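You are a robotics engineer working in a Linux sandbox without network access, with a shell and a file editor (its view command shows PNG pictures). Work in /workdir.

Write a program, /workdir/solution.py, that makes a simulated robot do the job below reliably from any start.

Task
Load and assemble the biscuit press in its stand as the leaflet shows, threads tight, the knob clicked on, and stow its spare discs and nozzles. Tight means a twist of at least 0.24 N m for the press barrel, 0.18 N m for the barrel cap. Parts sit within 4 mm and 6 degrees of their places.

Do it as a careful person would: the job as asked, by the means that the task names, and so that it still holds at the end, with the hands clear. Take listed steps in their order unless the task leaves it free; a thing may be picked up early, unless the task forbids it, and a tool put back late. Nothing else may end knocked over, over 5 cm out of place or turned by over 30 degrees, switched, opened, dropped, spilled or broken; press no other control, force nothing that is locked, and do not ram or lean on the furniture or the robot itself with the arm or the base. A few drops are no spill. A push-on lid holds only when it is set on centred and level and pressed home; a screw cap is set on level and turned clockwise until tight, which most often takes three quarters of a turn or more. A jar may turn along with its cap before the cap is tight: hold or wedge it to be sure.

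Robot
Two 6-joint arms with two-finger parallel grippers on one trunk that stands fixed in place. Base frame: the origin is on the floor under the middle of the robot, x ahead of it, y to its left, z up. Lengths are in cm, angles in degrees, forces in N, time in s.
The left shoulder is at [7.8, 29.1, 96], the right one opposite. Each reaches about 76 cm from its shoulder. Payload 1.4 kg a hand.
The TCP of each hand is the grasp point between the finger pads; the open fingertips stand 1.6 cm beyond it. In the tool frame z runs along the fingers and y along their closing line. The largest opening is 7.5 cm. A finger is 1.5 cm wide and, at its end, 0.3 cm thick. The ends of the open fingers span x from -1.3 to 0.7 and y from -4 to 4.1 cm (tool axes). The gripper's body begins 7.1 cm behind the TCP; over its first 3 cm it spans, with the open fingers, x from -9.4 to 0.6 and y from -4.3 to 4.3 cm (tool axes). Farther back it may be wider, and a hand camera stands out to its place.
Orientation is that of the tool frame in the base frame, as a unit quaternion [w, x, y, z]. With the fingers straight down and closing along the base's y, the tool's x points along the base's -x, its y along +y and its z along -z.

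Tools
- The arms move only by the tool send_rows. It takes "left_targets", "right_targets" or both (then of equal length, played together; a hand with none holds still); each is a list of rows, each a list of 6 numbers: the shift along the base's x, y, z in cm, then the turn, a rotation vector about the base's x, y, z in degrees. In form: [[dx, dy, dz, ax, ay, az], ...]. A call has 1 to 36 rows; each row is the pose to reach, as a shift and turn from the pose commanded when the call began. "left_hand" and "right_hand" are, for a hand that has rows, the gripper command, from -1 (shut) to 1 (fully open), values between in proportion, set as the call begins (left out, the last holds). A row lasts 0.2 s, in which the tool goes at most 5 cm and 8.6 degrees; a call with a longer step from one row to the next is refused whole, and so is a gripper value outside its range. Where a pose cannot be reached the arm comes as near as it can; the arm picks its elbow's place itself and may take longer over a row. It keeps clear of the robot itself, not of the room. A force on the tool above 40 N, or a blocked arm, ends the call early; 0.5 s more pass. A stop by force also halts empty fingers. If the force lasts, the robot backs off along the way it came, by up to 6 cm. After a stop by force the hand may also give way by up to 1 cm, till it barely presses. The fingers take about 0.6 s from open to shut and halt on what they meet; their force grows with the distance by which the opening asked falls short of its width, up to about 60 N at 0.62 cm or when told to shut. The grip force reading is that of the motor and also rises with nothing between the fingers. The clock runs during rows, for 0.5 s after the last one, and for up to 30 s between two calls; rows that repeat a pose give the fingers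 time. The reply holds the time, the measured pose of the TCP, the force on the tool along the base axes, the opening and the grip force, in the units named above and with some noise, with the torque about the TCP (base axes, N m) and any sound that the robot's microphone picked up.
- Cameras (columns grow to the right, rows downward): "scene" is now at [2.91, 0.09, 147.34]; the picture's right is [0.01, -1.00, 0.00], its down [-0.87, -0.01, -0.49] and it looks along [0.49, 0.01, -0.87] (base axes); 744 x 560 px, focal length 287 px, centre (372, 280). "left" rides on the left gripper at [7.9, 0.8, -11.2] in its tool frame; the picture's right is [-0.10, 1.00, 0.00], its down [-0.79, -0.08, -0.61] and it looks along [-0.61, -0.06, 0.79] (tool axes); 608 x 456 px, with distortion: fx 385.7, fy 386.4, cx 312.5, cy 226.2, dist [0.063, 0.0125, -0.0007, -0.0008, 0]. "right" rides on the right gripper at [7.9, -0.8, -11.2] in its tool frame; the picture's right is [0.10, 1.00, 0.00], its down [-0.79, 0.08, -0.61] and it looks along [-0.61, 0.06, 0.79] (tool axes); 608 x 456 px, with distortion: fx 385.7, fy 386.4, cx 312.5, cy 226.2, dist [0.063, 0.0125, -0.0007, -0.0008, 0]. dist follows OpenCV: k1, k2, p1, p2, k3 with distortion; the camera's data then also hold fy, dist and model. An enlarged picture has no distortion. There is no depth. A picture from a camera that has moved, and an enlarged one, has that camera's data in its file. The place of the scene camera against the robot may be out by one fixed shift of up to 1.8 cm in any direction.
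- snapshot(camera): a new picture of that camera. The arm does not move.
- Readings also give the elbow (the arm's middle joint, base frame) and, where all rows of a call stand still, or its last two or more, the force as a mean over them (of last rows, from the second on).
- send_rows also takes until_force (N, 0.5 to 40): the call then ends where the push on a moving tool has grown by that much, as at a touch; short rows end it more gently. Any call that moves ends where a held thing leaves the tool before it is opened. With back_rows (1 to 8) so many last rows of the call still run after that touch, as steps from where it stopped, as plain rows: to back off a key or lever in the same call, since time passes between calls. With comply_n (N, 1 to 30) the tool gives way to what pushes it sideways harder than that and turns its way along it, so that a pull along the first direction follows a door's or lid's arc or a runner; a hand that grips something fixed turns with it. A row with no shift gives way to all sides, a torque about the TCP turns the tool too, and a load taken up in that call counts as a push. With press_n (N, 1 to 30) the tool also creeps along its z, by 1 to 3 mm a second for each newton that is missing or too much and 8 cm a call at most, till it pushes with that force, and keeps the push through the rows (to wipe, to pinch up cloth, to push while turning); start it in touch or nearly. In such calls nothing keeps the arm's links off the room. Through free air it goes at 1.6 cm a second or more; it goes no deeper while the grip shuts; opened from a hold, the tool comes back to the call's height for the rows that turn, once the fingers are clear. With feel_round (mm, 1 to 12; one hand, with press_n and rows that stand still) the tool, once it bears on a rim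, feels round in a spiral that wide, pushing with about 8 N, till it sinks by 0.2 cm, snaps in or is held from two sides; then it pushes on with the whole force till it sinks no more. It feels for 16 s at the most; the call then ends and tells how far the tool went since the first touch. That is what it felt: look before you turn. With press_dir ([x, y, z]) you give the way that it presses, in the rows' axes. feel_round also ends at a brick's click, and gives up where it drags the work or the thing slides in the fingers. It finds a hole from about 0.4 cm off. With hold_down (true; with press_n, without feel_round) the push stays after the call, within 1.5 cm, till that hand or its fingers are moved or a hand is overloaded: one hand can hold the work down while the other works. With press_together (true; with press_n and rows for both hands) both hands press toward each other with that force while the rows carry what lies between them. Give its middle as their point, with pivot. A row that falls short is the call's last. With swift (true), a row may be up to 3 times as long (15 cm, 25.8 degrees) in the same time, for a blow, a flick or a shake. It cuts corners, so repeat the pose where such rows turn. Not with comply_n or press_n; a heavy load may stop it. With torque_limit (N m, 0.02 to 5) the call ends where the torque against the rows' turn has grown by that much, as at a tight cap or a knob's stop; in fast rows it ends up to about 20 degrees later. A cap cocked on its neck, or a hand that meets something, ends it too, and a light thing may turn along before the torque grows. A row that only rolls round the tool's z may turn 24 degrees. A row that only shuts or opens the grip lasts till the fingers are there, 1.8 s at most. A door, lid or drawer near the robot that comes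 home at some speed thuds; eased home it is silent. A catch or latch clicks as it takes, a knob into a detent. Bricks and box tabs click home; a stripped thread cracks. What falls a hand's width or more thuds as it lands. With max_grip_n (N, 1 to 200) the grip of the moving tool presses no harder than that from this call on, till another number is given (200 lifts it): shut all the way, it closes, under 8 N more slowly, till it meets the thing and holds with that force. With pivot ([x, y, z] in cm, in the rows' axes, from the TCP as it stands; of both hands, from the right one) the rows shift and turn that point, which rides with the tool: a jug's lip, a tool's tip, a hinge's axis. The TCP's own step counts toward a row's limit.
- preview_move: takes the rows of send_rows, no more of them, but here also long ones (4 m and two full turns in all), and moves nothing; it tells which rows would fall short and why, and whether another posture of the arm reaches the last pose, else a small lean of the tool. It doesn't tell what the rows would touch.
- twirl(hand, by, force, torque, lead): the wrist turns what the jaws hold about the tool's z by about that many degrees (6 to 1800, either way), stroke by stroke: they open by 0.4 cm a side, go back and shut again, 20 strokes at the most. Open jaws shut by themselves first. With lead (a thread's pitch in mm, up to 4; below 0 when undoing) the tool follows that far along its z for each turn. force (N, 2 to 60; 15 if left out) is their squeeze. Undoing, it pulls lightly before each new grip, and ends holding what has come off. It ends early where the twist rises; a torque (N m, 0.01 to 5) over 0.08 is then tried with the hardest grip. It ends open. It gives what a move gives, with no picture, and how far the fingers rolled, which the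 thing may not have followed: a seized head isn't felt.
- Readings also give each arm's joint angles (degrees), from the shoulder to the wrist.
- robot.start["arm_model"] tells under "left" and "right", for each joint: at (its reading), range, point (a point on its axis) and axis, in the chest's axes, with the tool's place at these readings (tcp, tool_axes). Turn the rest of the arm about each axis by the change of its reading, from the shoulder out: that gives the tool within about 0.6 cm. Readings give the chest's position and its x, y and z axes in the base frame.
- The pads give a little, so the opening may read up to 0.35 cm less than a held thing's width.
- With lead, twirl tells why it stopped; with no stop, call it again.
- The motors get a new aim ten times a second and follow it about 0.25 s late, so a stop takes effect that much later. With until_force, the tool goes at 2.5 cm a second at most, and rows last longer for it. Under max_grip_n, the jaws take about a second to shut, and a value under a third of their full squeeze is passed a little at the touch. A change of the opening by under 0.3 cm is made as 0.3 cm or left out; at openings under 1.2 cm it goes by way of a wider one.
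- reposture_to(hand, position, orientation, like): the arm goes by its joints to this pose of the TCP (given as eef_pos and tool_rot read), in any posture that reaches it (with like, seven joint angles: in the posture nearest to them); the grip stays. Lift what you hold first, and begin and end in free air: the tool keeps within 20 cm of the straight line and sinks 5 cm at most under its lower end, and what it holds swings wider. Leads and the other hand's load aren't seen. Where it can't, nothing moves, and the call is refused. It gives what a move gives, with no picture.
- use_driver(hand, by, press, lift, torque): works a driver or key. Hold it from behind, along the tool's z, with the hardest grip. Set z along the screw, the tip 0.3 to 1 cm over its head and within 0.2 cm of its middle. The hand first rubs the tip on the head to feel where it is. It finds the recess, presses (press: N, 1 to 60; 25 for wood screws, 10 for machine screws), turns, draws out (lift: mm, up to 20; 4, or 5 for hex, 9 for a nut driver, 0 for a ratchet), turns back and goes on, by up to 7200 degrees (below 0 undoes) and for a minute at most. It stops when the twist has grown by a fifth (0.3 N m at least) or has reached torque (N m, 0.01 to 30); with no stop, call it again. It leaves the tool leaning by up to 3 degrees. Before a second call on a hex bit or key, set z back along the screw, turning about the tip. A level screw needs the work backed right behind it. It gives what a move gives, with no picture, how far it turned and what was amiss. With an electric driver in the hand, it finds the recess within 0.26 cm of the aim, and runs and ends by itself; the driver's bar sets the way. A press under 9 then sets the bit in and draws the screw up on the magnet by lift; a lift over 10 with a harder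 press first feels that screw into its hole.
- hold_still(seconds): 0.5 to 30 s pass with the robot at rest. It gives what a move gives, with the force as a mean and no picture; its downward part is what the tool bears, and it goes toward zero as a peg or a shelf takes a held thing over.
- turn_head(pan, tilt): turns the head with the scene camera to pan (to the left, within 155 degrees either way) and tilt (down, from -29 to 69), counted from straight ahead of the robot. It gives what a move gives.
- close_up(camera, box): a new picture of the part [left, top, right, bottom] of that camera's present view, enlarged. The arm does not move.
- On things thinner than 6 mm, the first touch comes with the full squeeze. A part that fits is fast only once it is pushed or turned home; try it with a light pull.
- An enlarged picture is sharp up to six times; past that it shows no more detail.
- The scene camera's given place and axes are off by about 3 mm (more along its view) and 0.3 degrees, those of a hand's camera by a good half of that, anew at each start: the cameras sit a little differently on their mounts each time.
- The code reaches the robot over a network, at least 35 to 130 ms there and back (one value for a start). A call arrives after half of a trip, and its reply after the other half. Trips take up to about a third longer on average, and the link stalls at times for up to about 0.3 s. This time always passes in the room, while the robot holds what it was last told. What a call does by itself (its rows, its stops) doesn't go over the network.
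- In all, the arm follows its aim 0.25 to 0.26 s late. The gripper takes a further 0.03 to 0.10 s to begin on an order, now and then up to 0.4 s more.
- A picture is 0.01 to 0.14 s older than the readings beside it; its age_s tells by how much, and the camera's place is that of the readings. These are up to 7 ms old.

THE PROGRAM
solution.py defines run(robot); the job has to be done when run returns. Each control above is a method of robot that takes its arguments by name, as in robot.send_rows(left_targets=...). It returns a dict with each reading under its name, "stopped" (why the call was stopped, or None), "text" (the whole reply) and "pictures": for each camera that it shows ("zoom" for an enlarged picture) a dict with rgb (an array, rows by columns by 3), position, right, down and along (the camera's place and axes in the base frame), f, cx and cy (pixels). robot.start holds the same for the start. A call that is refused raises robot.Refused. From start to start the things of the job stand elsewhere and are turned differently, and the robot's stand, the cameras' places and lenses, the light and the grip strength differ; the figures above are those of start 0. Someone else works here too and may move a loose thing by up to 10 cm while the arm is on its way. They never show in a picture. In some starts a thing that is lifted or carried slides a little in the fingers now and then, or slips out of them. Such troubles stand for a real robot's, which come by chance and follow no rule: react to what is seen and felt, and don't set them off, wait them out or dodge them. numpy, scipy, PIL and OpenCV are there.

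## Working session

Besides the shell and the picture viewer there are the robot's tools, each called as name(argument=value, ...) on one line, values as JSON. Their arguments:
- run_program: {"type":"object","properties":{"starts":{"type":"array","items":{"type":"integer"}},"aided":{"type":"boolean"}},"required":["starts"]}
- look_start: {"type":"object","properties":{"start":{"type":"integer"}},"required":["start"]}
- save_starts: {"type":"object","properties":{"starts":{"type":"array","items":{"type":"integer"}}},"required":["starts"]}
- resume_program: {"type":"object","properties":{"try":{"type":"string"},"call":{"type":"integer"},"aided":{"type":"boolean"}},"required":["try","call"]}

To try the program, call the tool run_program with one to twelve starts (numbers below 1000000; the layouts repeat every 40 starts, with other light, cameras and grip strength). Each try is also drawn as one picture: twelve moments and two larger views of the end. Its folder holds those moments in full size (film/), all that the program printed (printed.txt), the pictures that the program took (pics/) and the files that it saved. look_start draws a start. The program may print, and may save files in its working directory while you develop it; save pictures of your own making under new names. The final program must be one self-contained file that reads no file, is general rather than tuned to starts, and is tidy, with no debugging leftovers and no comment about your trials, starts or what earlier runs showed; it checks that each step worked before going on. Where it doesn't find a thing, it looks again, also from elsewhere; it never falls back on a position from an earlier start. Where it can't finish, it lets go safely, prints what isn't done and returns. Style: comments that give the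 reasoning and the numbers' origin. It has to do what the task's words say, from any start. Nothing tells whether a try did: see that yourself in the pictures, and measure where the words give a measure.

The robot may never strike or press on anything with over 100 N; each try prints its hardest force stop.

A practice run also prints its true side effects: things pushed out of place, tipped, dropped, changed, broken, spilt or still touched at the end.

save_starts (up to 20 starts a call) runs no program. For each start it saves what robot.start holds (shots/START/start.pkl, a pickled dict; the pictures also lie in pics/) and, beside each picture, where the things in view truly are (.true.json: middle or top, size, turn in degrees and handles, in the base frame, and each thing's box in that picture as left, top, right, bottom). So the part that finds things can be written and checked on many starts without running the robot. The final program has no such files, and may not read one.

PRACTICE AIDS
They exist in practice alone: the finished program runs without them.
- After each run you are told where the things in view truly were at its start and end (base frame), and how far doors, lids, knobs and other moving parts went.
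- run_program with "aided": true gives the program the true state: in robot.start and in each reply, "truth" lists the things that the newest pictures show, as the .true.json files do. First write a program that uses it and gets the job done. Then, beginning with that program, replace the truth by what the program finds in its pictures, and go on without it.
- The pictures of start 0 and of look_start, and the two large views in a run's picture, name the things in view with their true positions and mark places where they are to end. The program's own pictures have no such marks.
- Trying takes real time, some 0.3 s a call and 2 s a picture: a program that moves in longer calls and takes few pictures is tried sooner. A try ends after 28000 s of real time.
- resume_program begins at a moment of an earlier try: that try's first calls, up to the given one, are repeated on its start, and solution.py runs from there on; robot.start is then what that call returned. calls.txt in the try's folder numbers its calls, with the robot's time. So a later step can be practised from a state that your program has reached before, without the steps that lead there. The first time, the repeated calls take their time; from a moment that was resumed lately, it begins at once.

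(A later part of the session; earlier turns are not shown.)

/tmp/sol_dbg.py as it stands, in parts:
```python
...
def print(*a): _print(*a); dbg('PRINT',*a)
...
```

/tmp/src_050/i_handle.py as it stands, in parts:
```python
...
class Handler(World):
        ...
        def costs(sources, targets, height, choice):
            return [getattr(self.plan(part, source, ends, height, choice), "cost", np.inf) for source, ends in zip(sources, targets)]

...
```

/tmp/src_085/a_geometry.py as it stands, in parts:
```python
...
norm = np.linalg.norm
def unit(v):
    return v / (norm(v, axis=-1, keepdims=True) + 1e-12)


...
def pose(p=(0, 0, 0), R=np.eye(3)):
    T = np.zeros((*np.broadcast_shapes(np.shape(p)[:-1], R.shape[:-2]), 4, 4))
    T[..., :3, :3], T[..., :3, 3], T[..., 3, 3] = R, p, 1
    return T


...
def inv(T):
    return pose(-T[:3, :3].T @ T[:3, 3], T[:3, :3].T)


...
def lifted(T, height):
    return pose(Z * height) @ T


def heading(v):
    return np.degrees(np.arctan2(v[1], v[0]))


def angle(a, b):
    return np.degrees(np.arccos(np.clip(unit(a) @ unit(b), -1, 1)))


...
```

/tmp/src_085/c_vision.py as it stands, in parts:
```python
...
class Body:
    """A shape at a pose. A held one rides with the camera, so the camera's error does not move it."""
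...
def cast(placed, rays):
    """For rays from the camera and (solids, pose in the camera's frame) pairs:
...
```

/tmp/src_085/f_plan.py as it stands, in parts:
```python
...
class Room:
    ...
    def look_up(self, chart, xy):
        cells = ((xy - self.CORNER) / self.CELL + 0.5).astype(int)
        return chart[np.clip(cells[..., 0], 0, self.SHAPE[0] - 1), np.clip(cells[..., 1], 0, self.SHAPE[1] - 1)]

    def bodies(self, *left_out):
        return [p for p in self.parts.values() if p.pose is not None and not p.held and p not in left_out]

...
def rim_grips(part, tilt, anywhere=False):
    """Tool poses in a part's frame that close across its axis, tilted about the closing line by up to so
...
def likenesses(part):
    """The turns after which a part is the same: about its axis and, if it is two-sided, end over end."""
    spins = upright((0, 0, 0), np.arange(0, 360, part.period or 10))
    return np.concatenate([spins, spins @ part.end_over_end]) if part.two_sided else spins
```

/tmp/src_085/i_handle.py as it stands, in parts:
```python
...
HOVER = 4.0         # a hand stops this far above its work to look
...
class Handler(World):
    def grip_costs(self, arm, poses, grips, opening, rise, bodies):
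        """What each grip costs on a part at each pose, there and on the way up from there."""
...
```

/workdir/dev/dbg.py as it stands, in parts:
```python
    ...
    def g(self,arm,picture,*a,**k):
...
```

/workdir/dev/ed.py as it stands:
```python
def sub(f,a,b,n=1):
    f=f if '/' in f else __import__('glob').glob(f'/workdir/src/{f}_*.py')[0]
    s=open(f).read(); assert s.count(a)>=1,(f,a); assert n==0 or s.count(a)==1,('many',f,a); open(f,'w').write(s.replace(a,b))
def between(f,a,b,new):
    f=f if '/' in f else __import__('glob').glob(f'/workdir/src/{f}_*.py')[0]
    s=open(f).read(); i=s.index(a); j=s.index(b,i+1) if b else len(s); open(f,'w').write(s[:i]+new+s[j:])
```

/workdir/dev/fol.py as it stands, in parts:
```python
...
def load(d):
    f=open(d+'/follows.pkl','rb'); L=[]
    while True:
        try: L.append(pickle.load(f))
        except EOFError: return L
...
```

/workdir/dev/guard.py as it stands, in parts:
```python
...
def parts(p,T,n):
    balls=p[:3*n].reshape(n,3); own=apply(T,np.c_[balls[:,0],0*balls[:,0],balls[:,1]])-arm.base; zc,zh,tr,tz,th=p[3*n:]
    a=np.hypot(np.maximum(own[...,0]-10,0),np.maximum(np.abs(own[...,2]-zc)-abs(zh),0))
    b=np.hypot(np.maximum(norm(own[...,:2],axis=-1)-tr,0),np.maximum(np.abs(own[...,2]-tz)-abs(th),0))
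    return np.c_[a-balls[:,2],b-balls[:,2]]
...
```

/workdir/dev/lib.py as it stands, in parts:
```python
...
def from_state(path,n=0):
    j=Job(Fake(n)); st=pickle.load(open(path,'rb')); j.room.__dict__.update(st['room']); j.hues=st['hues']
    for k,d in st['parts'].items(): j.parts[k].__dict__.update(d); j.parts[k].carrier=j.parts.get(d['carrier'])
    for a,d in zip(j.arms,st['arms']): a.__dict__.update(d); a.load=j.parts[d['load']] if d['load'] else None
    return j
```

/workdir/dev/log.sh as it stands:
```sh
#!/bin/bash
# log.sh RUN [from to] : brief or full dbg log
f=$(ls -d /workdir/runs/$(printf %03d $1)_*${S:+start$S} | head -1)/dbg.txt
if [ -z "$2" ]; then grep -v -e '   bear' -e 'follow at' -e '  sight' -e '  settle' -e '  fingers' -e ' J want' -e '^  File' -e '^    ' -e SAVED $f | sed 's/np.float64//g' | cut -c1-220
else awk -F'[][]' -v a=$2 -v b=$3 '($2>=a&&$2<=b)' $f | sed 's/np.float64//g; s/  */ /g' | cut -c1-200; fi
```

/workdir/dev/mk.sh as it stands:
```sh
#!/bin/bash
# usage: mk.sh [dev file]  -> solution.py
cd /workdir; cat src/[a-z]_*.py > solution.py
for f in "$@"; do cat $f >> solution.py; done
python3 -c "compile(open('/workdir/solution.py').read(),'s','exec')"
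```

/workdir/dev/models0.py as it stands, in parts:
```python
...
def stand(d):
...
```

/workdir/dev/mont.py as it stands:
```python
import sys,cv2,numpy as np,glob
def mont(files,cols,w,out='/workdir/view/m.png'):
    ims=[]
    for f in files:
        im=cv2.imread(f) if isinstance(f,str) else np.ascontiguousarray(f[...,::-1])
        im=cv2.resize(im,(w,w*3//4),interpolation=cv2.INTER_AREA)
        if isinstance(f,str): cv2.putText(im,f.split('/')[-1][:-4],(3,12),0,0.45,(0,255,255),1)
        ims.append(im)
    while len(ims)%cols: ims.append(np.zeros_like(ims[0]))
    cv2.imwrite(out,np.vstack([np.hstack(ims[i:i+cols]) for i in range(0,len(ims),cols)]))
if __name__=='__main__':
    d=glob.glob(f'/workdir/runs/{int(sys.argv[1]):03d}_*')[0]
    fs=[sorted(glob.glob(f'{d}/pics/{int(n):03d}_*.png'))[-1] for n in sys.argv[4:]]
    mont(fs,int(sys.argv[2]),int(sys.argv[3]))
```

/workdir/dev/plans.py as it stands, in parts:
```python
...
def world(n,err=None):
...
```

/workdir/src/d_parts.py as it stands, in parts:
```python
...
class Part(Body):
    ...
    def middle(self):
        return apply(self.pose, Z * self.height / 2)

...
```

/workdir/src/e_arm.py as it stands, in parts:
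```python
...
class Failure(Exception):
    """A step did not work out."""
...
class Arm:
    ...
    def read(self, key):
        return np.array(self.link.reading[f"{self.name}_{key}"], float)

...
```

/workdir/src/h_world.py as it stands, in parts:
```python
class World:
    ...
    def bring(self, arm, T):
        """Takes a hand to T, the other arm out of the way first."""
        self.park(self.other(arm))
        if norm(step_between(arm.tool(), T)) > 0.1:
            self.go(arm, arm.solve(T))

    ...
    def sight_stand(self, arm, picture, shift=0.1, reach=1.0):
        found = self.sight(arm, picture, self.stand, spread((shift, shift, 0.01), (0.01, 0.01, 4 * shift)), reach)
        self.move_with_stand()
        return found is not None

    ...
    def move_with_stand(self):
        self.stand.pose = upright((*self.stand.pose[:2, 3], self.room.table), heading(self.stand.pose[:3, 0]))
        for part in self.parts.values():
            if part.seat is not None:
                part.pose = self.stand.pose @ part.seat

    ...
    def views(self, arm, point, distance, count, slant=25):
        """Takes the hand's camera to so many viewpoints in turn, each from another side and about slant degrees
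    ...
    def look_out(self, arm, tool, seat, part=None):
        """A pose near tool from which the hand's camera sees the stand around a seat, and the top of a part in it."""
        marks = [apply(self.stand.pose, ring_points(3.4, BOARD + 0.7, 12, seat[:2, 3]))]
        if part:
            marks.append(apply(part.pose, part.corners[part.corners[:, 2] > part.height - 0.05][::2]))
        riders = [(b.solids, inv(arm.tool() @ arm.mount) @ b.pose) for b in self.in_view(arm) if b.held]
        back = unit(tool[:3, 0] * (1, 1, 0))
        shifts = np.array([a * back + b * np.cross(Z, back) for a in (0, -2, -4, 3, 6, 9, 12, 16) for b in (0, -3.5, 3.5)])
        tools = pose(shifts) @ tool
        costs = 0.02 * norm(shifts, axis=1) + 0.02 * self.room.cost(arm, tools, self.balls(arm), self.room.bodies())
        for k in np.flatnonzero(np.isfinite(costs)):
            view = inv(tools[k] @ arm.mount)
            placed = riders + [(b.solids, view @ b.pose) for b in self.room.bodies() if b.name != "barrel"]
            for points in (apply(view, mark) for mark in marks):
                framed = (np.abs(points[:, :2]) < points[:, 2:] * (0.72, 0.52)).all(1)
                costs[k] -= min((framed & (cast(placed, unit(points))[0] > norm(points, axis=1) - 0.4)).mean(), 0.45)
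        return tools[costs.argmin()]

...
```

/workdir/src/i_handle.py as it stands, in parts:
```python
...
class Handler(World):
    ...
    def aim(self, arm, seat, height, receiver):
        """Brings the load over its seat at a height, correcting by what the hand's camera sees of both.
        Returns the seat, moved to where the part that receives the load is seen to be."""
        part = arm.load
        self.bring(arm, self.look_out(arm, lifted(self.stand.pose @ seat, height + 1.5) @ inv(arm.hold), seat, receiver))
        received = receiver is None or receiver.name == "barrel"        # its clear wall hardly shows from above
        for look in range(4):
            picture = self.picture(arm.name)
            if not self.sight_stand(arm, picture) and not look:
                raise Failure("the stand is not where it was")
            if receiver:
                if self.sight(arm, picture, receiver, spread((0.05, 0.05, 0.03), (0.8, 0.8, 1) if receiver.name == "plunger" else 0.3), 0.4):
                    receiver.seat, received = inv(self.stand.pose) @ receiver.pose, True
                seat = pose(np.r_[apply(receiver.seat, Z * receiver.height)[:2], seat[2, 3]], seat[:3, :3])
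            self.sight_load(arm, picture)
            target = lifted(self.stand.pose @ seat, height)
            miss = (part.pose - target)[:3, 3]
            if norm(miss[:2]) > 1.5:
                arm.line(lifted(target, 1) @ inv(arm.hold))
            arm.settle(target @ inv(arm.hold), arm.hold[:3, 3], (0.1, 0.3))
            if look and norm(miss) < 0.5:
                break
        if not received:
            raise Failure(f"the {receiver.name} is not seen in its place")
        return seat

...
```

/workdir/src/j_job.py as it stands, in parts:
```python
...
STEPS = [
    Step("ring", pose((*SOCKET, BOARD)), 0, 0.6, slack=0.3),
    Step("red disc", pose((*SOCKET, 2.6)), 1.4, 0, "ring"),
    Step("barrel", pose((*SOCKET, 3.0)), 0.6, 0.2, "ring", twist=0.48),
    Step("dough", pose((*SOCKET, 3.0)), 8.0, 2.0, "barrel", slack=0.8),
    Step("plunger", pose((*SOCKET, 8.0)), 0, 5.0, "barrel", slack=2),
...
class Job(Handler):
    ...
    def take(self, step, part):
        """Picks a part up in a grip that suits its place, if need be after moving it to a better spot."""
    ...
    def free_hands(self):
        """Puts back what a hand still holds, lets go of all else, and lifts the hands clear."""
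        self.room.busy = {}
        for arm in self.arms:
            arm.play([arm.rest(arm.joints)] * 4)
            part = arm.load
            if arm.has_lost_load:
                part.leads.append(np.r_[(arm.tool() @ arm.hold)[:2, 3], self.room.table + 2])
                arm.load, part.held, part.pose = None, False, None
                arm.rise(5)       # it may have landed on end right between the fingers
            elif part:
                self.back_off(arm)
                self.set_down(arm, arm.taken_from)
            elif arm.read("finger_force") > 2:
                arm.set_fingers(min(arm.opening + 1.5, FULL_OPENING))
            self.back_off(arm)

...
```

View /workdir/view/m.png

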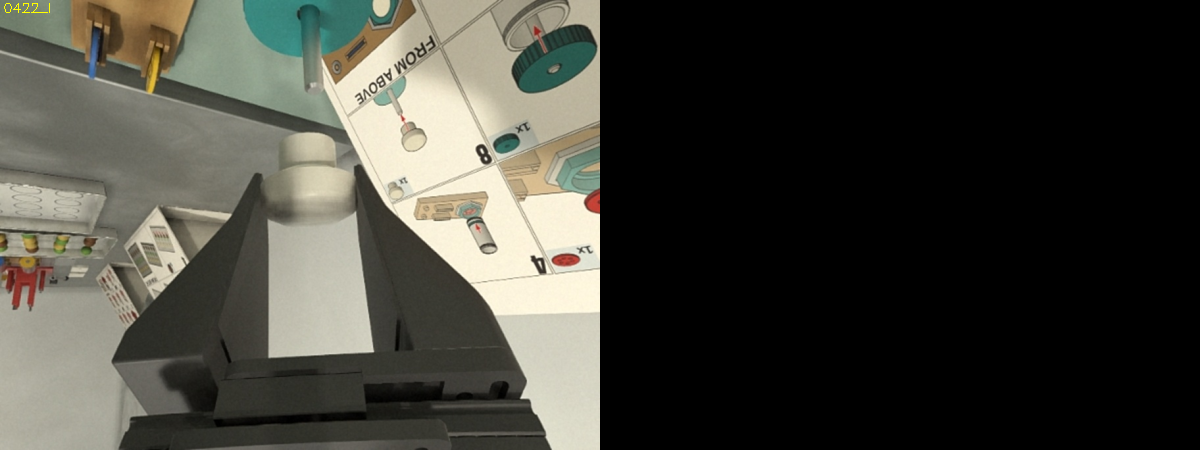

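```bash
cd /workdir; cat dev/plans.py; cat src/f_plan.py; S=68 dev/log.sh 87 296 312 | cut -c1-150
```

```text
exec(open('/workdir/dev/lib.py').read())
import os
NAMES={'press stand':'stand','six-sided end ring':'ring','chilled dough roll':'dough','plunger':'plunger','press barrel':'barrel','barrel cap':'cap','plunger knob':'knob','saucer':'saucer','drying block':'drying block'}
def world(n,err=None):
    if os.path.exists(f'/workdir/surv/{n}.pkl'):
        j=Job(Fake(n)); st=pickle.load(open(f'/workdir/surv/{n}.pkl','rb')); j.room.__dict__.update(st['room']); j.note='real'
        for k,d in st['parts'].items(): j.parts[k].__dict__.update(d); j.parts[k].carrier=j.parts.get(d['carrier'])
        for a in j.arms: a.error[8]=j.room.table-73
        return j
    f=Fake(n); j=Job(f); j.room.table=73.0; noz=['first nozzle','second nozzle']; L=layout(n)
    for t in L:
        nm=NAMES.get(t['name']) or (noz.pop(0) if t['name']=='piping nozzle' and noz else None)
        if not nm: continue
        p=j.parts[nm]; base=upright((*t['centre'][:2],73),t['yaw'])
        if nm=='barrel':
            pic=Picture(f.start['pictures']['scene']); opts=[]
            for by in (0,90,180,270):
                T=base@upright((0,0,0),by)@p.laid_out; T[:2,3]+=np.array(t['centre'][:2])-apply(T,Z*5)[:2]
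                opts.append((Fit(pic,Body(p.solids,T),lying(1.5,3),[]).slide(2.5).refine().score,by,T))
            sc,by,p.pose=max(opts,key=lambda o:o[0]); j.note=f'[by{by} {sc:.2f}]'
        elif nm=='dough': p.pose=base@p.laid_out
        else: p.pose=base
    r=j.parts['drying block']
    if r.pose is not None:
        j.parts['red disc'].pose=r.pose@pose((*PEDESTAL,2.2)); j.parts['blue disc'].pose=r.pose@on_edge(*BLOCK_SLOTS[0],1.2); j.parts['yellow disc'].pose=r.pose@on_edge(*BLOCK_SLOTS[1],1.2)
    j.overview=Picture(f.start['pictures']['scene']); chart_table(j.room,j.overview,j.room.bodies())
    j.room.bare=np.maximum(j.room.bare,np.where((np.arange(190)[:,None]*.5+5<45)&(np.arange(190)[:,None]*.5+5>20)&(np.abs(np.arange(320)*.5-75)<36),6,0))
    if err is not None:
        for a in j.arms: a.error[:6]=err.normal(0,2,6)
    return j
BY=0
def dry(j,out):
    for step in STEPS:
        p=j.parts[step.name]
        if p.pose is None: out.append(f'{step.name[:4]}:?'); continue
        got=[]
        def pick(part,g): got.append(g); part.carrier=None
        def set_down(arm,t): p.pose=t
        j.pick,j.set_down=pick,set_down
        try: j.take(step,p); out.append(f"{step.name[:4]}:"+'+'.join(f'{g.arm.name[0]}{g.cost:.0f}'+(f'R{angle(g.grip[:3,2],-Z):.0f}' if step.seat[2,2]<.5 and g.width>1 else '') for g in got))
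        except Failure as e: out.append(f'{step.name[:4]}:FAIL')
        p.seat=step.seat; j.move_with_stand()
        try:
            if step.twist: a,g,l=j.turning_range(p,p.pose); out.append(f'({a.name[0]}{l:.0f})')
            if step.click: h,g,pu,k=j.share_out(); out.append(f'({h.name[0]})')
        except Failure as e: out.append('(FAIL)')
if __name__=='__main__':
    for n in (map(int,sys.argv[1:]) if sys.argv[1:] else range(40)):
        t0=time.time(); j=world(n); out=[]
        if j.stand.pose is None: print(n,'no stand'); continue
        dry(j,out); print(n,getattr(j,'note',''),' '.join(o.split(':')[-1] if 'FAIL' not in o and '?' not in o else o for o in out),f'{time.time()-t0:.0f}s',flush=True)

# ---------------------------------------------------------------------------
# Planning: how to hold a part, and how to get there without touching anything.
# ---------------------------------------------------------------------------

# Balls (x, y, z, radius) that cover the hand in the tool frame, with a margin on all but the fingers.
FINGER_BALLS = np.array([(0.55, 0.14, 1.45, 0.16), (-0.6, 0.14, 1.45, 0.16), (0.45, 0.2, 0.6, 0.25), (-1.2, 0.2, 0.6, 0.25),
                         (0.35, 0.3, -0.6, 0.35), (-2.0, 0.3, -0.6, 0.35), (0.1, 0.7, -2.4, 0.7), (-2.8, 0.6, -2.4, 0.7),
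                         (-0.3, 1.1, -4.8, 1.1), (-2.4, 1.0, -4.8, 1.1), (-4.5, 0.9, -4.8, 1.1)]
                        + [(x, 1.2, -7.4, 1.5) for x in (-0.5, -3.1, -5.7, -8.3)])
HAND_BALLS = np.array([(x, y, -8.9, 2.6) for x in (-7.7, -4.4, -1.1) for y in (-2.8, 0, 2.8)]
                      + [(x, y, -7.4, 1.0) for x in (-9.2, 0.4) for y in (-4.2, 4.2)]
                      + [(-4.4, 0, -13, 4.5), (-4.4, 0, -18, 5.0), (8.4, 0, -12.2, 2.9), (5.2, 0, -13, 1.8), (2, 0, -13.3, 1.8)])
# The robot's mounting plate overhangs the table. Its front edge, underside and top, as preview_move shows them:
PLATE_EDGE, PLATE_BOTTOM, PLATE_TOP = 16.0, 79.5, 85.5
LEAN = 0.5      # the leaflets lean back by this much for each cm of height


def drawn_up(tool, height):
    """A tool pose raised by so much: straight up or, near the robot, along the fingers and out from under its plate."""
    along = tool[..., :3, 2] / np.minimum(tool[..., 2:3, 2], -0.7)
    return pose(height * np.where(tool[..., :1, 3] < PLATE_EDGE + 8, along, Z)) @ tool


def gaps_to_robot(points, shoulder):
    """How far points are from the robot's plate and from one of its shoulders."""
    to_plate = np.hypot(np.maximum(points[..., 0] - PLATE_EDGE, 0), points[..., 2] - points[..., 2].clip(PLATE_BOTTOM, PLATE_TOP))
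    local = points - shoulder
    to_shoulder = np.hypot(np.maximum(norm(local[..., :2], axis=-1) - 6.3, 0), local[..., 2] - local[..., 2].clip(-10, 2))
    return np.minimum(to_plate, to_shoulder)


def hand_balls(opening):
    fingers = FINGER_BALLS + (0, opening / 2, 0, 0)
    return np.vstack([fingers, fingers * (1, -1, 1, 1), HAND_BALLS])


def load_balls(part, hold):
    """Balls round the corners of a part that sits at pose hold in the tool frame."""
    corners = np.vstack([solid.corners[::2] for solid in part.solids] + [Z * part.height / 2])
    return np.c_[apply(hold, corners), np.full(len(corners), 0.05)]


def arm_balls(arm, q, balls):
    """Centres and radii of the hand's balls and of four round the wrist and the forearm, at each set of joint angles."""
    elbow, wrist, _, motor = arm.chain(q + arm.error[:6])
    links = np.stack([motor] + [wrist + share * (elbow - wrist) for share in (0, 0.3, 0.6)], 1) + arm.error[6:9]
    centres = np.concatenate([apply(arm.tool(q), balls[:, :3]), links], 1)
    return centres.reshape(-1, 3), np.tile(np.r_[balls[:, 3], 4.3, 5.5, 5, 5], len(q))


def gaps_to(body, centres, radii):
    """How far each ball is from a body; only roughly if that is more than 3 cm."""
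    local = apply(inv(body.pose), centres)
    gaps = norm(np.maximum(np.maximum(body.corners.min(0) - local, local - body.corners.max(0)), 0), axis=1) - radii
    near = np.flatnonzero(gaps < 3)
    if len(near):
        exact = np.min([(local[near] @ s.planes[:, :3].T - s.planes[:, 3]).max(1) for s in body.solids], axis=0)
        gaps[near] = np.maximum(exact - radii[near], np.where(gaps[near] > -radii[near], gaps[near], -np.inf))
    return gaps


class Room:
    """Everything a hand has to keep clear of."""
    CELL, CORNER, SHAPE = 0.5, np.array([5.0, -75.0]), (190, 320)       # a map of the table top

    def __init__(self, parts):
        self.parts, self.table = parts, None
        self.backdrop = np.full(self.SHAPE, 50.0)       # distance to the foot of the leaflets and the wall
        self.bare = np.zeros(self.SHAPE)                # distance to the nearest spot that is not bare table
        self.beyond = np.zeros(self.SHAPE)              # distance beyond the table's edge
        self.busy = {}                                  # balls round an arm that stays at its work, by arm

    def look_up(self, chart, xy):
        cells = ((xy - self.CORNER) / self.CELL + 0.5).astype(int)
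        return chart[np.clip(cells[..., 0], 0, self.SHAPE[0] - 1), np.clip(cells[..., 1], 0, self.SHAPE[1] - 1)]

    def bodies(self, *left_out):
        return [p for p in self.parts.values() if p.pose is not None and not p.held and p not in left_out]

    def gaps_to_backdrop(self, points):
        return self.look_up(self.backdrop, points[..., :2] - LEAN * (points[..., 2:] - self.table) * (1, 0))

    def open_view(self, arm, tools, points):
        """By how many degrees the lines of sight from a hand's camera to points pass the robot and the leaflets."""
        eyes = (tools @ arm.mount)[..., None, :3, 3]
        sights = np.linspace(0.05, 0.7, 9)[:, None] * (points[..., None, :] - eyes)
        gaps = np.minimum(gaps_to_robot(eyes + sights, arm.base), self.gaps_to_backdrop(eyes + sights))
        return np.degrees(gaps / norm(sights, axis=-1)).min(-1)

    def clearance(self, arm, q, balls, bodies):
        """The least gap between the arm, at each set of joint angles, and the room."""
        centres, radii = arm_balls(arm, q, balls)
        gaps = np.minimum(centres[:, 2] - self.table, self.gaps_to_backdrop(centres)) - radii
        for body in bodies + [part.ghost for part in self.parts.values() if part.ghost]:
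            gaps = np.minimum(gaps, gaps_to(body, centres, radii))
        for other in self.busy.keys() - {arm}:
            gaps = np.minimum(gaps, (cdist(centres, self.busy[other][0]) - self.busy[other][1]).min(1) - radii)
        gaps = gaps.reshape(len(q), -1).min(1)
        # The robot keeps 0.5 cm between the hand and its own plate and shoulder, and judges that by the joints' aims.
        for joints in (q + DRAG[0] * (0, 1, 1, 0, 0, 0), q + arm.error[:6]):
            own = gaps_to_robot(apply(arm.chain(joints)[2], balls[:, :3]), arm.base) - balls[:, 3]
            gaps = np.minimum(gaps, (own.min(1) - 0.6) / 2)
        return gaps

    def cost(self, arm, poses, balls, bodies, margin=0.6):
        """How awkward each tool pose is: inf if out of reach or colliding, else from 0 up."""
        q = arm.solve(poses.reshape(-1, 4, 4))
        slack = np.nan_to_num(np.minimum(q - LOWEST, HIGHEST - q), nan=-1.0)
        slack[:, 2] -= 22       # near full stretch the elbow has to turn far for the smallest move
        cost, fine = np.full(len(q), np.inf), slack.min(1) > 3
        if fine.any():
            gap = self.clearance(arm, q[fine], balls, bodies)
            low = apply(poses.reshape(-1, 4, 4)[fine], HAND_BALLS[:, :3])[..., 2] - HAND_BALLS[:, 3] - self.table
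            cost[fine] = (np.where(gap > 0, 0, np.inf) + (np.clip(1 - gap / margin, 0, 1)) ** 2
                          + np.clip(1 - low.min(1) / 4, 0, 1) * 2      # things of other jobs are up to 4 cm high
                          + (np.clip(1 - slack[fine] / (15, 15, 30, 12, 15, 15), 0, 1) ** 2).sum(1) * 2)
        return cost.reshape(poses.shape[:-2])

    def route(self, arm, goal, balls, bodies):
        """Joint angles that lead to goal clear of the room: straight, or over one or two points higher up."""
        start, scale = arm.joints, np.array([1, 1, 0.8, 0.5, 0.4, 0.25])
        at_ends = self.clearance(arm, np.array([start, goal]), balls, bodies)

        def passable(points):
            q = np.vstack([np.linspace(a, b, int(np.abs((b - a) * scale).max() / 1.5) + 2) for a, b in zip(points, points[1:])])
            way = np.r_[0, np.cumsum(norm(np.diff(arm.chain(q)[2][:, :3, 3], axis=0), axis=1))]
            needed = np.minimum(1.5, np.minimum(at_ends[0] + 0.25 * way, at_ends[1] + 0.25 * (way[-1] - way)) - 0.2)
            return (self.clearance(arm, q, balls, bodies) > needed).all()

        if passable([start, goal]):
            return [goal]
        random = np.random.default_rng(0)
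        for size in (0.5, 1, 2):
            shares = random.uniform(-0.1, 1.1, (60, 1)).clip(0, 1)
            vias = start + shares * (goal - start) + size * random.normal((0, -10, -2, 4, 0, 0), (7, 8, 10, 12, 8, 14), (60, 6))
            vias = np.vstack([vias] + [arm.solve(lifted(arm.tool(q), size * h)) for q in (start, goal) for h in (4, 7, 10)])
            vias = vias[((vias > LOWEST + (2, 2, 22, 2, 2, 2)) & (vias < HIGHEST - 2)).all(1)]
            vias = vias[self.clearance(arm, vias, balls, bodies) > 1.5] if len(vias) else vias
            firsts = [v for v in vias if passable([start, v, v])]
            options = [[v] for v in firsts] + [[v, w] for v in firsts[-12:] for w in vias[-12:]]
            options.sort(key=lambda o: norm(np.diff([start, *o, goal], axis=0) * scale, axis=1).sum() + 10 * len(o))
            for option in options:
                if passable([start, *option, goal]):
                    return [*option, goal]
        return None


def rim_grips(part, tilt, anywhere=False):
    """Tool poses in a part's frame that close across its axis, tilted about the closing line by up to so
    many degrees from straight down its axis. Returns them, a cost that prefers deep grips, and the opening."""
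    R = about(2, 90) @ about(1, np.arange(-tilt, tilt + 1, 7.5)) @ DOWN        # closing along x, across the ring's flats
    grips, costs = [], []
    for height in part.grips if anywhere else [part.grip]:
        for share in (1, 0.6, 0.3) if part.reach > 0.5 else (1,):
            # The pads widen backward, so the middle of a deep grip lies behind the TCP.
            grips.append(pose(Z * height + R @ (np.array([0.3, 0, 1]) * part.reach * share - TIP), R))
            costs.append(np.full(len(R), 3 * (1 - share) + (height != part.grip)))
    return np.concatenate(grips), np.concatenate(costs), part.width


def flat_grips(disc):
    """Tool poses in a disc's frame that take it by its rim off a flat top, with the fingertips' lowest corners on that top."""
    tilts = np.arange(-45, 46, 7.5)
    R = about(2, 90) @ about(1, tilts) @ DOWN
    corners = apply(pose(R=R), TIP_CORNERS)
    # The less the fingers tilt, the more of their ends' width is low enough to touch the rim.
    shift = np.clip(np.abs(tilts) / 45, 0, 1)[:, None] * 0.8 * (corners[np.arange(len(R)), corners[..., 2].argmin(1)] - R @ TIP) + R @ TIP
    shift[:, 2] = corners[..., 2].min(1) - 0.08
    return pose(-shift, R), (tilts / 30) ** 2, disc.width


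def face_grips(disc):
    """Tool poses in a disc's frame that pinch it by its faces, the tips 0.3 cm short of its centre."""
    R = np.array([about(1, -90) @ about(2, turn) for turn in (90, -90)])
    return pose(Z * disc.grip - R @ (TIP + 0.3 * Z), R), np.zeros(2), disc.height


def likenesses(part):
    """The turns after which a part is the same: about its axis and, if it is two-sided, end over end."""
    spins = upright((0, 0, 0), np.arange(0, 360, part.period or 10))
    return np.concatenate([spins, spins @ part.end_over_end]) if part.two_sided else spins
[296] take ('left', (5.2), 'tilt', (38.0)) 0.7s
[298] sight stand True sc 0.75 0.75/0.75 col 0.92 seen 110 cam [-0.02 0.3 -0. -0.42 0.3 0.14] body [-0.01 -0.06 -0. 0. -0. -0.01]
[298] sight plunger False sc 0.00 0.00/0.00 col 0.60 seen 0 cam [0. 0. 0. 0. 0. 0.] body [0. 0. 0. 0. 0. 0.]
[298] sight_load cap True sc 0.49 0.49/0.49 col 0.78 seen 31 cam [ 0. -0. -0. 0. 0. 0.] body [-0. -0. 0.04 -0.12 0.17 -0. ]
[306] settle 7 calls, miss [-0.03 -0.14 0.18] [-0.15 -0.17 -0.08]
[307] sight stand False sc 0.00 0.00/0.00 col 0.60 seen 0 cam [0. 0. 0. 0. 0. 0.] body [0. 0. 0. 0. 0. 0.]
[307] sight plunger True sc 0.65 0.65/0.65 col 0.92 seen 10 cam [-0.11 0.03 0.01 -0. 0.05 -0. ] body [ 0.01 -0. -0. 0.13 0.11 -0. ]
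[307] sight_load cap True sc 0.50 0.50/0.50 col 0.78 seen 31 cam [ 0. -0. -0. 0. 0. 0.] body [-0.02 0.02 0.01 0.05 0.04 -0. ]
[308] settle 1 calls, miss [-0.05 0.02 0.11] [-0.18 0.3 -0.1 ]
[309] follow at [ 46.33 -13.42 90.12] miss [ 0.05 0. 0.34 -0.01 -0.13 0.08] F [-0.8 1.2 -1.4]
[310] follow at [ 46.28 -13.4 89.7 ] miss [ 0.1 -0.01 0.13 -0.21 -0.02 0.13] F [ 0.6 0.1 -1. ]
[311] follow at [ 46.33 -13.46 89.53] miss [ 0.04 0.04 -0.08 0.13 -0.1 0.12] F [-1.6 1.8 -2.1]
[312] follow at [ 46.29 -13.37 89.05] miss [ 0.09 -0.05 0.18 -0.05 -0.23 -0.02] F [ 1. -0.9 -0.5]
```

```bash
cd /workdir; cat > /tmp/p2.py <<'EOF'
import sys; sys.argv=sys.argv[:1]
src=open('/workdir/dev/plans.py').read().split("if __name__")[0]; exec(src)
for n in range(40):
    j=world(n); out=[]
    if j.stand.pose is None: continue
    for step in STEPS:
        p=j.parts[step.name]
        if p.pose is None: out.append('?'); continue
        got=[]
        def pick(part,g): got.append(g); part.carrier=None
        def set_down(arm,t): p.pose=t
        j.pick,j.set_down=pick,set_down
        if step.name!='barrel':
            try: j.take(step,p); g=got[-1]; out.append(f"{step.name[:2]}{len(got)}{g.arm.name[0]}{angle((g.target@g.grip@g.arm.mount)[:3,2],-Z):.0f}")
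            except Failure as e: out.append('FAIL')
        p.seat=step.seat; j.move_with_stand()
    print(n,' '.join(out),flush=True)
EOF
dev/mk.sh; time python3 /tmp/p2.py
```

```text
0 ri1l60 re1r68 do1l30 pl1l53 ca1l30 kn1l53 bl1r68 ye1r68 fi1r38 se1r38
1 ri1l30 re1r60 do1l60 pl1l68 ca1l15 kn1l60 bl1r68 ye1r68 fi1r38 se1r38
2 ri1l38 re1r68 do1l30 pl1l60 ca1l68 kn1l53 bl1r68 ye1r53 fi1r38 se1l60
3 ri1l30 re1r38 do1r30 pl1r30 ca1l30 kn1r23 bl1l58 ye1l58 fi1r30 se1r38
4 ri1l38 re1r68 do1l30 pl1l53 ca1l30 kn1l53 bl1r4 ye1r68 fi1r23 se1r38
5 ri1l23 re1r30 do1l38 pl1l30 ca1l38 kn1l23 bl1r68 ye1r58 fi1r38 se1r8
6 ri1l38 re1l30 do1l30 pl1l53 ca1l30 kn1l23 bl1r78 ye1r68 fi1r60 se1r30
7 ri1l38 re1r68 do1l23 pl1l60 ca1l23 kn1l23 bl1r68 ye1r68 fi1r30 se1r38
8 ri1r45 re1r38 do1r38 pl1r83 ca1r68 kn1r23 bl1r38 ye1r45 fi1r38 se1l30
9 ri1l38 re1r38 do1l30 pl1l53 ca1l30 kn1l53 bl1r18 ye1r18 fi1r38 se1r38
10 ri1l38 re1r30 do1l38 pl1l30 ca1l38 kn1l45 bl1r68 ye1r58 fi1r38 se1r38
11 ri1l38 re1r23 do1l38 pl1l53 ca1l30 kn1l30 bl1r68 ye1r58 fi1r38 se1r38
12 ri2r60 re1r23 do1r8 pl1l75 ca1l75 kn1l75 bl1r18 ye1r18 fi1r30 se1r23
13 ri1r38 re1r38 do1r30 pl1l68 ca1r68 kn1r53 bl1r18 ye1r18 fi1r38 se1r38
14 ri1l38 re1l38 do1l30 pl1l60 ca1l23 kn1l23 bl1r68 ye1r58 fi1r38 se1r38
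15 ri1l38 ? do1l30 pl1l53 ca1l60 kn1l53 ? ? fi1r38 se1r38
16 ri1l30 re1r38 do1l38 pl1l45 ca1l38 kn1l38 bl1r68 ye1r58 fi1r8 se1r23
17 ri1l38 re1r60 do1l38 pl1l53 ca1l30 kn1l30 bl1r54 ye1r68 fi1r45 se1r60
18 ri1r38 re1r38 do1r30 pl1l68 ca1l68 ? bl1r28 ye1r28 fi1r38 se1r38
19 ? re1r38 ? pl1l38 ca1l30 ? bl1r58 ye1r58 fi1r23 se1r15
20 ri1l38 re1r68 do1l30 pl1l53 ca1l30 kn1l53 bl1r61 ye1r58 FAIL se1r38
21 ri1l38 re1r38 do1l38 pl1l30 ca1l38 kn1l45 bl1r58 ye1r58 fi1r38 se1l38
22 ri1l68 re1r38 do1r23 pl1l68 ca1l16 kn1l60 bl1r18 ye1r18 fi1r38 se1r38
23 ri1l38 re1r60 do1l23 pl1l16 ca1l23 kn1l60 bl1r18 ye1r18 fi1r38 se1r38
24 ri1l53 re1r30 do1l60 pl1l68 ca1l60 kn1l60 bl1r58 ye1r58 fi1r38 se1r38
25 ri1l38 re1r38 do1r38 pl1l53 ca1l30 kn1l53 bl1r18 ye1r18 fi1r38 se1r38
26 ri1l38 ? do1l23 pl1l60 ca1l23 kn1l16 ? ? fi1r38 se1r38
27 ri1l30 re1r38 do1r15 ? ca1l15 kn1r60 bl1r58 ye1r18 fi1r38 ?
28 ri1r23 re1r38 do1r38 pl1r30 ca1l75 kn1l75 bl1r45 ye1r45 fi1r38 se1r38
29 ri1l38 re1r60 do1l38 pl1l53 ca1l30 kn1l30 bl1r68 ye1r18 fi1r30 se1r38
30 ri1l38 re1r38 do1r23 pl1l60 ca1l15 kn1l68 bl1r18 ye1r18 fi1r38 se1r38
31 ri1r45 re1r38 do1l38 pl1l23 ca1l38 kn1l30 bl1r18 ye1r18 fi1r15 se1r30
32 ri1l45 re1r38 do1l38 pl1l45 ca1l38 kn1l30 bl1r45 ye1r30 fi1r68 se1r23
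33 ri1l16 re1r38 do1l30 pl1l38 ca1l38 kn1l68 bl1r58 ye1r58 fi1l38 se1r38
34 ri1l38 re1r38 do1l30 pl1l53 ca1l30 kn1l30 bl1r58 ye1r58 fi1r38 se1r38
35 ri1l38 re1r38 do1l30 pl1l30 ca1l30 kn1l30 bl1r18 ye1r18 fi1r38 se1r30
36 ri1l23 re1r30 do1r60 pl1l68 ca1l68 kn1l68 bl1l58 ye1l58 fi1l38 se1r75
37 ri1l68 ? do1r23 pl1r60 ca1l68 kn1l75 ? ? fi1r38 se1r38
38 ri1r60 re1r60 do1r68 pl1l75 ca1l68 kn1l68 bl1r61 ye1r18 fi1r23 se1r30
39 ri1l38 re1r38 do1r30 pl1r53 ca1l60 kn1r23 bl1r58 ye1r58 fi1r30 se1r38
real	1m39.252s
user	2m39.471s
sys	0m1.395s
```

```bash
cd /workdir; cat > /tmp/e.py <<'EOF'
exec(open('/workdir/dev/ed.py').read())
sub('h','''            for points in (apply(view, mark) for mark in marks):
                framed = (np.abs(points[:, :2]) < points[:, 2:] * (0.72, 0.52)).all(1)
                costs[k] -= min((framed & (cast(placed, unit(points))[0] > norm(points, axis=1) - 0.4)).mean(), 0.45)
''','''            shown = []
            for points in (apply(view, mark) for mark in marks):
                framed = (np.abs(points[:, :2]) < points[:, 2:] * (0.72, 0.52)).all(1)
                shown.append((framed & (cast(placed, unit(points))[0] > norm(points, axis=1) - 0.4)).mean())
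            costs[k] += 0.5 * (shown[0] == 0) - np.minimum(shown, 0.45).sum()
''')
sub('i','''        part = arm.load
        self.bring(arm, self.look_out(arm, lifted(self.stand.pose @ seat, height + 1.5) @ inv(arm.hold), seat, receiver))
''','''        part, above = arm.load, lifted(seat, height + 1.5) @ inv(arm.hold)
        self.bring(arm, self.look_out(arm, self.stand.pose @ above, seat, receiver))
''')
sub('i','''                raise Failure("the stand is not where it was")
            if receiver:
''','''                if not any(self.sight_stand(arm, view) for view in self.views(arm, self.stand.middle, 32, 2)):
                    raise Failure("the stand is not where it was")
                self.bring(arm, self.stand.pose @ above)
                continue
            if receiver:
''')
EOF
python3 /tmp/e.py; dev/mk.sh; python3 dev/plans.py 20; python3 - <<'EOF'
import pickle,numpy as np
np.set_printoptions(precision=1,suppress=True)
st=pickle.load(open('/workdir/surv/20.pkl','rb'))
for k,d in st['parts'].items(): print(k, None if d['pose'] is None else d['pose'][:3,3])
EOF
S=69 dev/log.sh 87 | grep -B6 -A12 'did not close' | cut -c1-200
```

```text
20 [by270 0.17] l0 r2 l6+l4+l0 (l180) l0 l1 l1 (l180) l1 (l) r2R68 r1 firs:FAIL r2 41s
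[554] take ('right', (0.4), 'tilt', (20.0)) 0.4s
[566] lower -0.02574494981190867 0.0s
[567] gauge yellow disc True sc 0.51 load [ 2.56 -2.2   5.08] n disc[45.6, 9.5, 75.8]y-54t0 n disc[45.9, 0.8, 77.9]y-72t90 n disc[50.3, 2.4, 77.4]y-71t94
[570] seated? yellow disc (array([-0.12, -0.18,  0.07]), (4.4)) 
[570] DONE yellow disc t=1173 n disc[45.6, 9.5, 75.8]y-54t0 n disc[45.7, 0.7, 77.4]y-69t95 n disc[50.3, 2.4, 77.4]y-71t94
[572] find_missing [] 0.0s
[587] PRINT At the first nozzle: the fingers did not close on the first nozzle.
[598] look_round {'stand': [47, 4, 76], 'drying': [47, -18, 75], 'saucer': [31, 9, 74], 'first ': [29, -29, 76], 'second': [39, -16, 76]} 1.6s
[600] find_missing [] 0.0s
[611] take ('right', (2.6), 'tilt', (15.0)) 0.5s
[623] lower -0.08950768702206346 0.1s
[624] gauge first nozzle True sc 0.50 load [8.26 2.32 2.35] nozzle[52.1, -3.1, 77.1]y112t1 nozzle[39.7, -15.2, 74.9]y86t0
[627] seated? first nozzle (array([-0.07, -0.  ,  0.03]), (0.2)) 
[627] DONE first nozzle t=1262 nozzle[52.1, -3.1, 77.1]y112t0 nozzle[39.7, -15.2, 74.9]y86t0
[629] find_missing [] 0.0s
[641] take ('right', (0.5), 'tilt', (0.0)) 0.8s
[651] lower -0.004458046198578813 0.1s
[652] gauge second nozzle True sc 0.42 load [ 8.39 -2.27  2.23] nozzle[52.1, -3.1, 77.1]y112t0 nozzle[47.8, -4.6, 77.1]y84t1
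[655] seated? second nozzle (array([0.09, 0.05, 0.18]), (0.8)) Traceback (most recent call last):
  File "<stdin>", line 3, in <module>
FileNotFoundError: [Errno 2] No such file or directory: '/workdir/surv/20.pkl'
```

```bash
cd /workdir; cat > /tmp/p3.py <<'EOF'
import sys; sys.argv=sys.argv[:1]
src=open('/workdir/dev/plans.py').read().split("if __name__")[0]; exec(src)
np.set_printoptions(precision=1,suppress=True,linewidth=200)
j=world(20)
for n,p in j.parts.items(): print(n,None if p.pose is None else (p.middle,round(heading(p.pose[:3,0]))))
for step in STEPS[:9]: j.parts[step.name].seat=step.seat
j.move_with_stand()
step=STEPS[9]; p=j.parts[step.name]
grips,costs,width=rim_grips(p,45); alike=likenesses(p); others=j.room.bodies(p); target=j.stand.pose@step.seat
for arm in j.arms:
    take=j.grip_costs(arm,p.pose@alike,grips,width+2,HOVER+1,others+[Body(p.solids,p.pose)])
    put=j.grip_costs(arm,target@alike,grips,width+.8,step.entry+HOVER,others)
    print(arm.name,'take',take.min(0)); print(' put',put.min(0))
print(target[:3,3])
EOF
python3 /tmp/p3.py; ls -d runs/*start20 runs/*start60 2>/dev/null
```

```text
stand (array([49.2,  4.1, 74.9]), -85)
drying block (array([ 40.4, -20.6,  74.4]), -107)
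saucer (array([34.3, 10.7, 73.5]), 121)
ring (array([31.2, 21.5, 73.8]), -81)
cap (array([46.4, 33.5, 73.8]), -42)
barrel (array([57.8, 37.4, 75.3]), 73)
dough (array([34.3, 10.7, 75.8]), 121)
plunger (array([36.1, 42.4, 77.6]), -115)
knob (array([46.5, 25.4, 74.5]), -133)
red disc (array([ 41.5, -17. ,  75.4]), -107)
blue disc (array([ 41.5, -24.6,  76.4]), -107)
yellow disc (array([ 37.3, -23.3,  76.4]), -107)
first nozzle (array([ 52.7, -16. ,  74.9]), -12)
second nozzle (array([ 29.4, -10.1,  74.9]), 122)
left take [inf inf inf inf inf inf inf inf inf inf inf inf inf inf inf inf inf inf inf inf inf inf inf inf inf inf inf inf inf inf inf inf inf inf inf inf inf inf inf]
 put [inf inf inf inf inf inf inf inf inf inf inf inf inf 3.2 inf inf inf inf inf inf inf inf inf inf inf inf 3.1 inf inf inf inf inf inf inf inf inf inf inf inf]
right take [inf inf inf inf inf inf inf inf inf inf inf inf inf inf inf inf inf inf inf inf inf inf inf inf inf inf inf inf inf inf inf inf inf inf inf inf inf inf inf]
 put [inf inf inf inf inf inf inf inf inf inf inf inf inf 3.2 inf inf inf inf inf inf inf inf inf inf inf inf 3.1 inf inf inf inf inf inf inf inf inf inf inf inf]
[52.3 -4.  75.2]
runs/056_start20
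```

```bash
cd /workdir; cat dev/lib.py | head -60; ls runs/056_start20/*.pkl; ls surv
```

```text
import glob,pickle,sys,time,json
for _f in sorted(glob.glob('/workdir/src/[a-z]_*.py')): exec(compile(open(_f).read(),_f,'exec'))
sys.path.insert(0,'/workdir/dev')
from mont import mont
np.set_printoptions(precision=2,suppress=True,linewidth=200)
exec(open('/workdir/dev/draw.py').read())
class Fake:
    def __init__(s,n): s.start=pickle.load(open(f'/workdir/shots/{n}/start.pkl','rb'))
def load_log(n): return pickle.load(open(glob.glob(f'/workdir/runs/{n:03d}_*')[0]+'/log.pkl','rb'))
def load_fit(path):
    d=pickle.load(open(path,'rb')); run=path.split('/ov/')[0]; n=int(path.split('/')[-1][:4])
    fs=[f'{run}/ov/{n:04d}.png']
    shot=dict(d['shot'],rgb=cv2.imread(fs[0])[...,::-1].copy()); pic=Picture(shot,d['hue']); pic.pose=d['start'][0]
    def body(nm,T,held):
        b=Body(finger_solids(d['opening']),T) if nm=='hand' else make_parts()[nm]; b.pose=T; b.held=held; return b
    C=np.linalg.inv(d['prior'])
    return d,Fit(pic,body(d['name'],d['start'][1],d['held']),C[6:,6:],[body(*o) for o in d['others']],C[:6,:6])
def layout(n):
    T={}
    for c in ('scene','left','right'):
        for t in json.load(open(f'/workdir/shots/{n}/pics/000_{c}.true.json'))['things']:
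            T[(t['name'],tuple(t['centre']))]=t
    return list(T.values())
def stand_of(n):
    t=[t for t in layout(n) if t['name']=='press stand']
    return upright((*t[0]['centre'][:2],73),t[0]['yaw']) if t else None
def from_state(path,n=0):
    j=Job(Fake(n)); st=pickle.load(open(path,'rb')); j.room.__dict__.update(st['room']); j.hues=st['hues']
    for k,d in st['parts'].items(): j.parts[k].__dict__.update(d); j.parts[k].carrier=j.parts.get(d['carrier'])
    for a,d in zip(j.arms,st['arms']): a.__dict__.update(d); a.load=j.parts[d['load']] if d['load'] else None
    return j
runs/056_start20/follows.pkl
runs/056_start20/state_115.pkl
runs/056_start20/state_19.pkl
runs/056_start20/state_250.pkl
runs/056_start20/state_281.pkl
runs/056_start20/state_334.pkl
runs/056_start20/state_460.pkl
runs/056_start20/state_564.pkl
runs/056_start20/state_590.pkl
runs/056_start20/state_619.pkl
runs/056_start20/state_650.pkl
runs/056_start20/state_693.pkl
runs/056_start20/state_78.pkl
0.pkl
1.pkl
10.pkl
11.pkl
12.pkl
13.pkl
16.pkl
19.pkl
2.pkl
22.pkl
3.pkl
30.pkl
38.pkl
4.pkl
5.pkl
6.pkl
7.pkl
8.pkl
9.pkl
```

```bash
cd /workdir; cat > /tmp/p3.py <<'EOF'
exec(open('/workdir/dev/lib.py').read())
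np.set_printoptions(precision=1,suppress=True,linewidth=220)
j=from_state('/workdir/runs/056_start20/state_619.pkl')
step=STEPS[9]
for p in (j.parts['first nozzle'],j.parts['second nozzle']):
  print(p.name,p.middle,p.done,j.room.look_up(j.room.backdrop,p.middle[:2]))
  grips,costs,width=rim_grips(p,45); alike=likenesses(p); others=j.room.bodies(p); target=j.stand.pose@step.seat
  for arm in j.arms:
    take=j.grip_costs(arm,p.pose@alike,grips,width+2,HOVER+1,others+[Body(p.solids,p.pose)])
    put=j.grip_costs(arm,target@alike,grips,width+.8,step.entry+HOVER,others)
    print(arm.name,'take',take.min(0)[:13]); print(' put',put.min(0)[:13])
print({n:p.middle for n,p in j.parts.items() if p.seat is None})
EOF
python3 /tmp/p3.py
```

```text
first nozzle [ 51.4 -15.6  75.7] False 5.785
left take [inf inf inf inf inf inf inf inf inf inf inf inf inf]
 put [inf inf 1.8 2.  inf inf inf inf inf 2.3 2.  2.7 inf]
right take [inf inf 1.8 1.2 0.8 0.4 0.2 0.3 0.6 1.  2.1 3.8 inf]
 put [inf inf 1.8 1.2 0.8 inf 1.1 0.7 0.7 1.  1.4 2.4 4. ]
second nozzle [28.1 -9.5 75.7] False 26.704681237565822
left take [inf inf 1.8 1.2 0.8 0.4 0.2 0.3 0.6 1.  2.1 3.7 inf]
 put [inf inf 1.8 2.  inf inf inf inf inf 2.3 2.  2.7 inf]
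right take [inf inf 1.8 1.3 0.8 0.4 0.2 0.3 0.6 1.  2.1 3.8 inf]
 put [inf inf 1.8 1.2 0.8 inf 1.1 0.7 0.7 1.  1.4 2.8 inf]
{'stand': array([48.1,  4.7, 75.7]), 'drying block': array([ 39.5, -20.5,  75.1]), 'saucer': array([33.1, 11.2, 74.3]), 'first nozzle': array([ 51.4, -15.6,  75.7]), 'second nozzle': array([28.1, -9.5, 75.7])}
```

```bash
cd /workdir; python3 - <<'EOF'
import glob,pickle
last={}
for f in sorted(glob.glob('runs/085_start46/ov/*_0.pkl')):
    d=pickle.load(open(f,'rb'))
    s=sorted((tuple(t['centre']),t['yaw']) for t in d['truth'] or [] if 'biscuit' in t['name'] and 'sheet' not in t['name'])
    new=[x for x in s if x not in last]
    for x in s: last[x]=1
    if new: print(f[-10:],d['name'],new)
EOF
S=46 dev/log.sh 85 | sed -n 8,24p | cut -c1-160
```

```text
0025_0.pkl ring [((32.4, 58.6, 74.5), -70.0), ((38.2, 58.6, 74.5), 170.0), ((38.2, 64.5, 74.5), 130.0)]
0090_0.pkl barrel [((32.4, 58.6, 74.4), -70.0)]
0105_0.pkl barrel [((33.2, 58.9, 74.5), -71.0)]
0245_0.pkl plunger [((32.4, 64.5, 74.5), -110.0)]
[48] find_missing [] 0.0s
[60] take ('left', (0.0), 'tilt', (0.0)) 0.5s
[71] lower 0.012470857564224502 0.0s
[72] gauge red disc True sc 0.59 load [-5.76 -0.08  4.1 ] n disc[49.7, 17.5, 77.1]y-52t2 n disc[45.9, -11.0, 76.4]y-90t93 n disc[41.5, -11.0, 76.4]y-90t93
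[81] seated? red disc (array([-0.  ,  0.04,  0.07]), (0.2)) [0.32]
[81] DONE red disc t=156 n disc[49.8, 17.6, 75.8]y-52t0 n disc[45.9, -11.0, 76.4]y-90t93 n disc[41.5, -11.0, 76.4]y-90t93
[83] find_missing [] 0.0s
[109] lower 0.7959341619069278 0.0s
[122] take ('left', (0.0), 'tilt', (0.0)) 6.2s
[127] gauge barrel True sc 0.34 load [-5.83 -0.01  4.8 ] d ring[49.9, 17.7, 76.0]y148t0 barrel[49.8, 17.7, 83.1]y-123t1 el cap[50.5, 33.2, 73.7]y-45t0
[134] lower 0.7422630410860052 0.1s
[140] gauge barrel True sc 0.31 load [-5.82 -0.01  3.81] d ring[49.9, 17.7, 76.5]y148t0 barrel[49.8, 17.7, 82.1]y-123t0 el cap[50.5, 33.2, 73.7]y-45t0
[144] lower 0.16764465818692997 0.0s
[147] seated? barrel (array([ 0.15,  0.12, -0.15]), (0.9)) 
[147] turning_range ('left', (7.500000000870506), 180.0) 0.1s
[158] stroke (180.0, (-0.010000000000000009)) 0.1s
[165] stroke (180.0, (0.024999999999999994)) 0.1s
```

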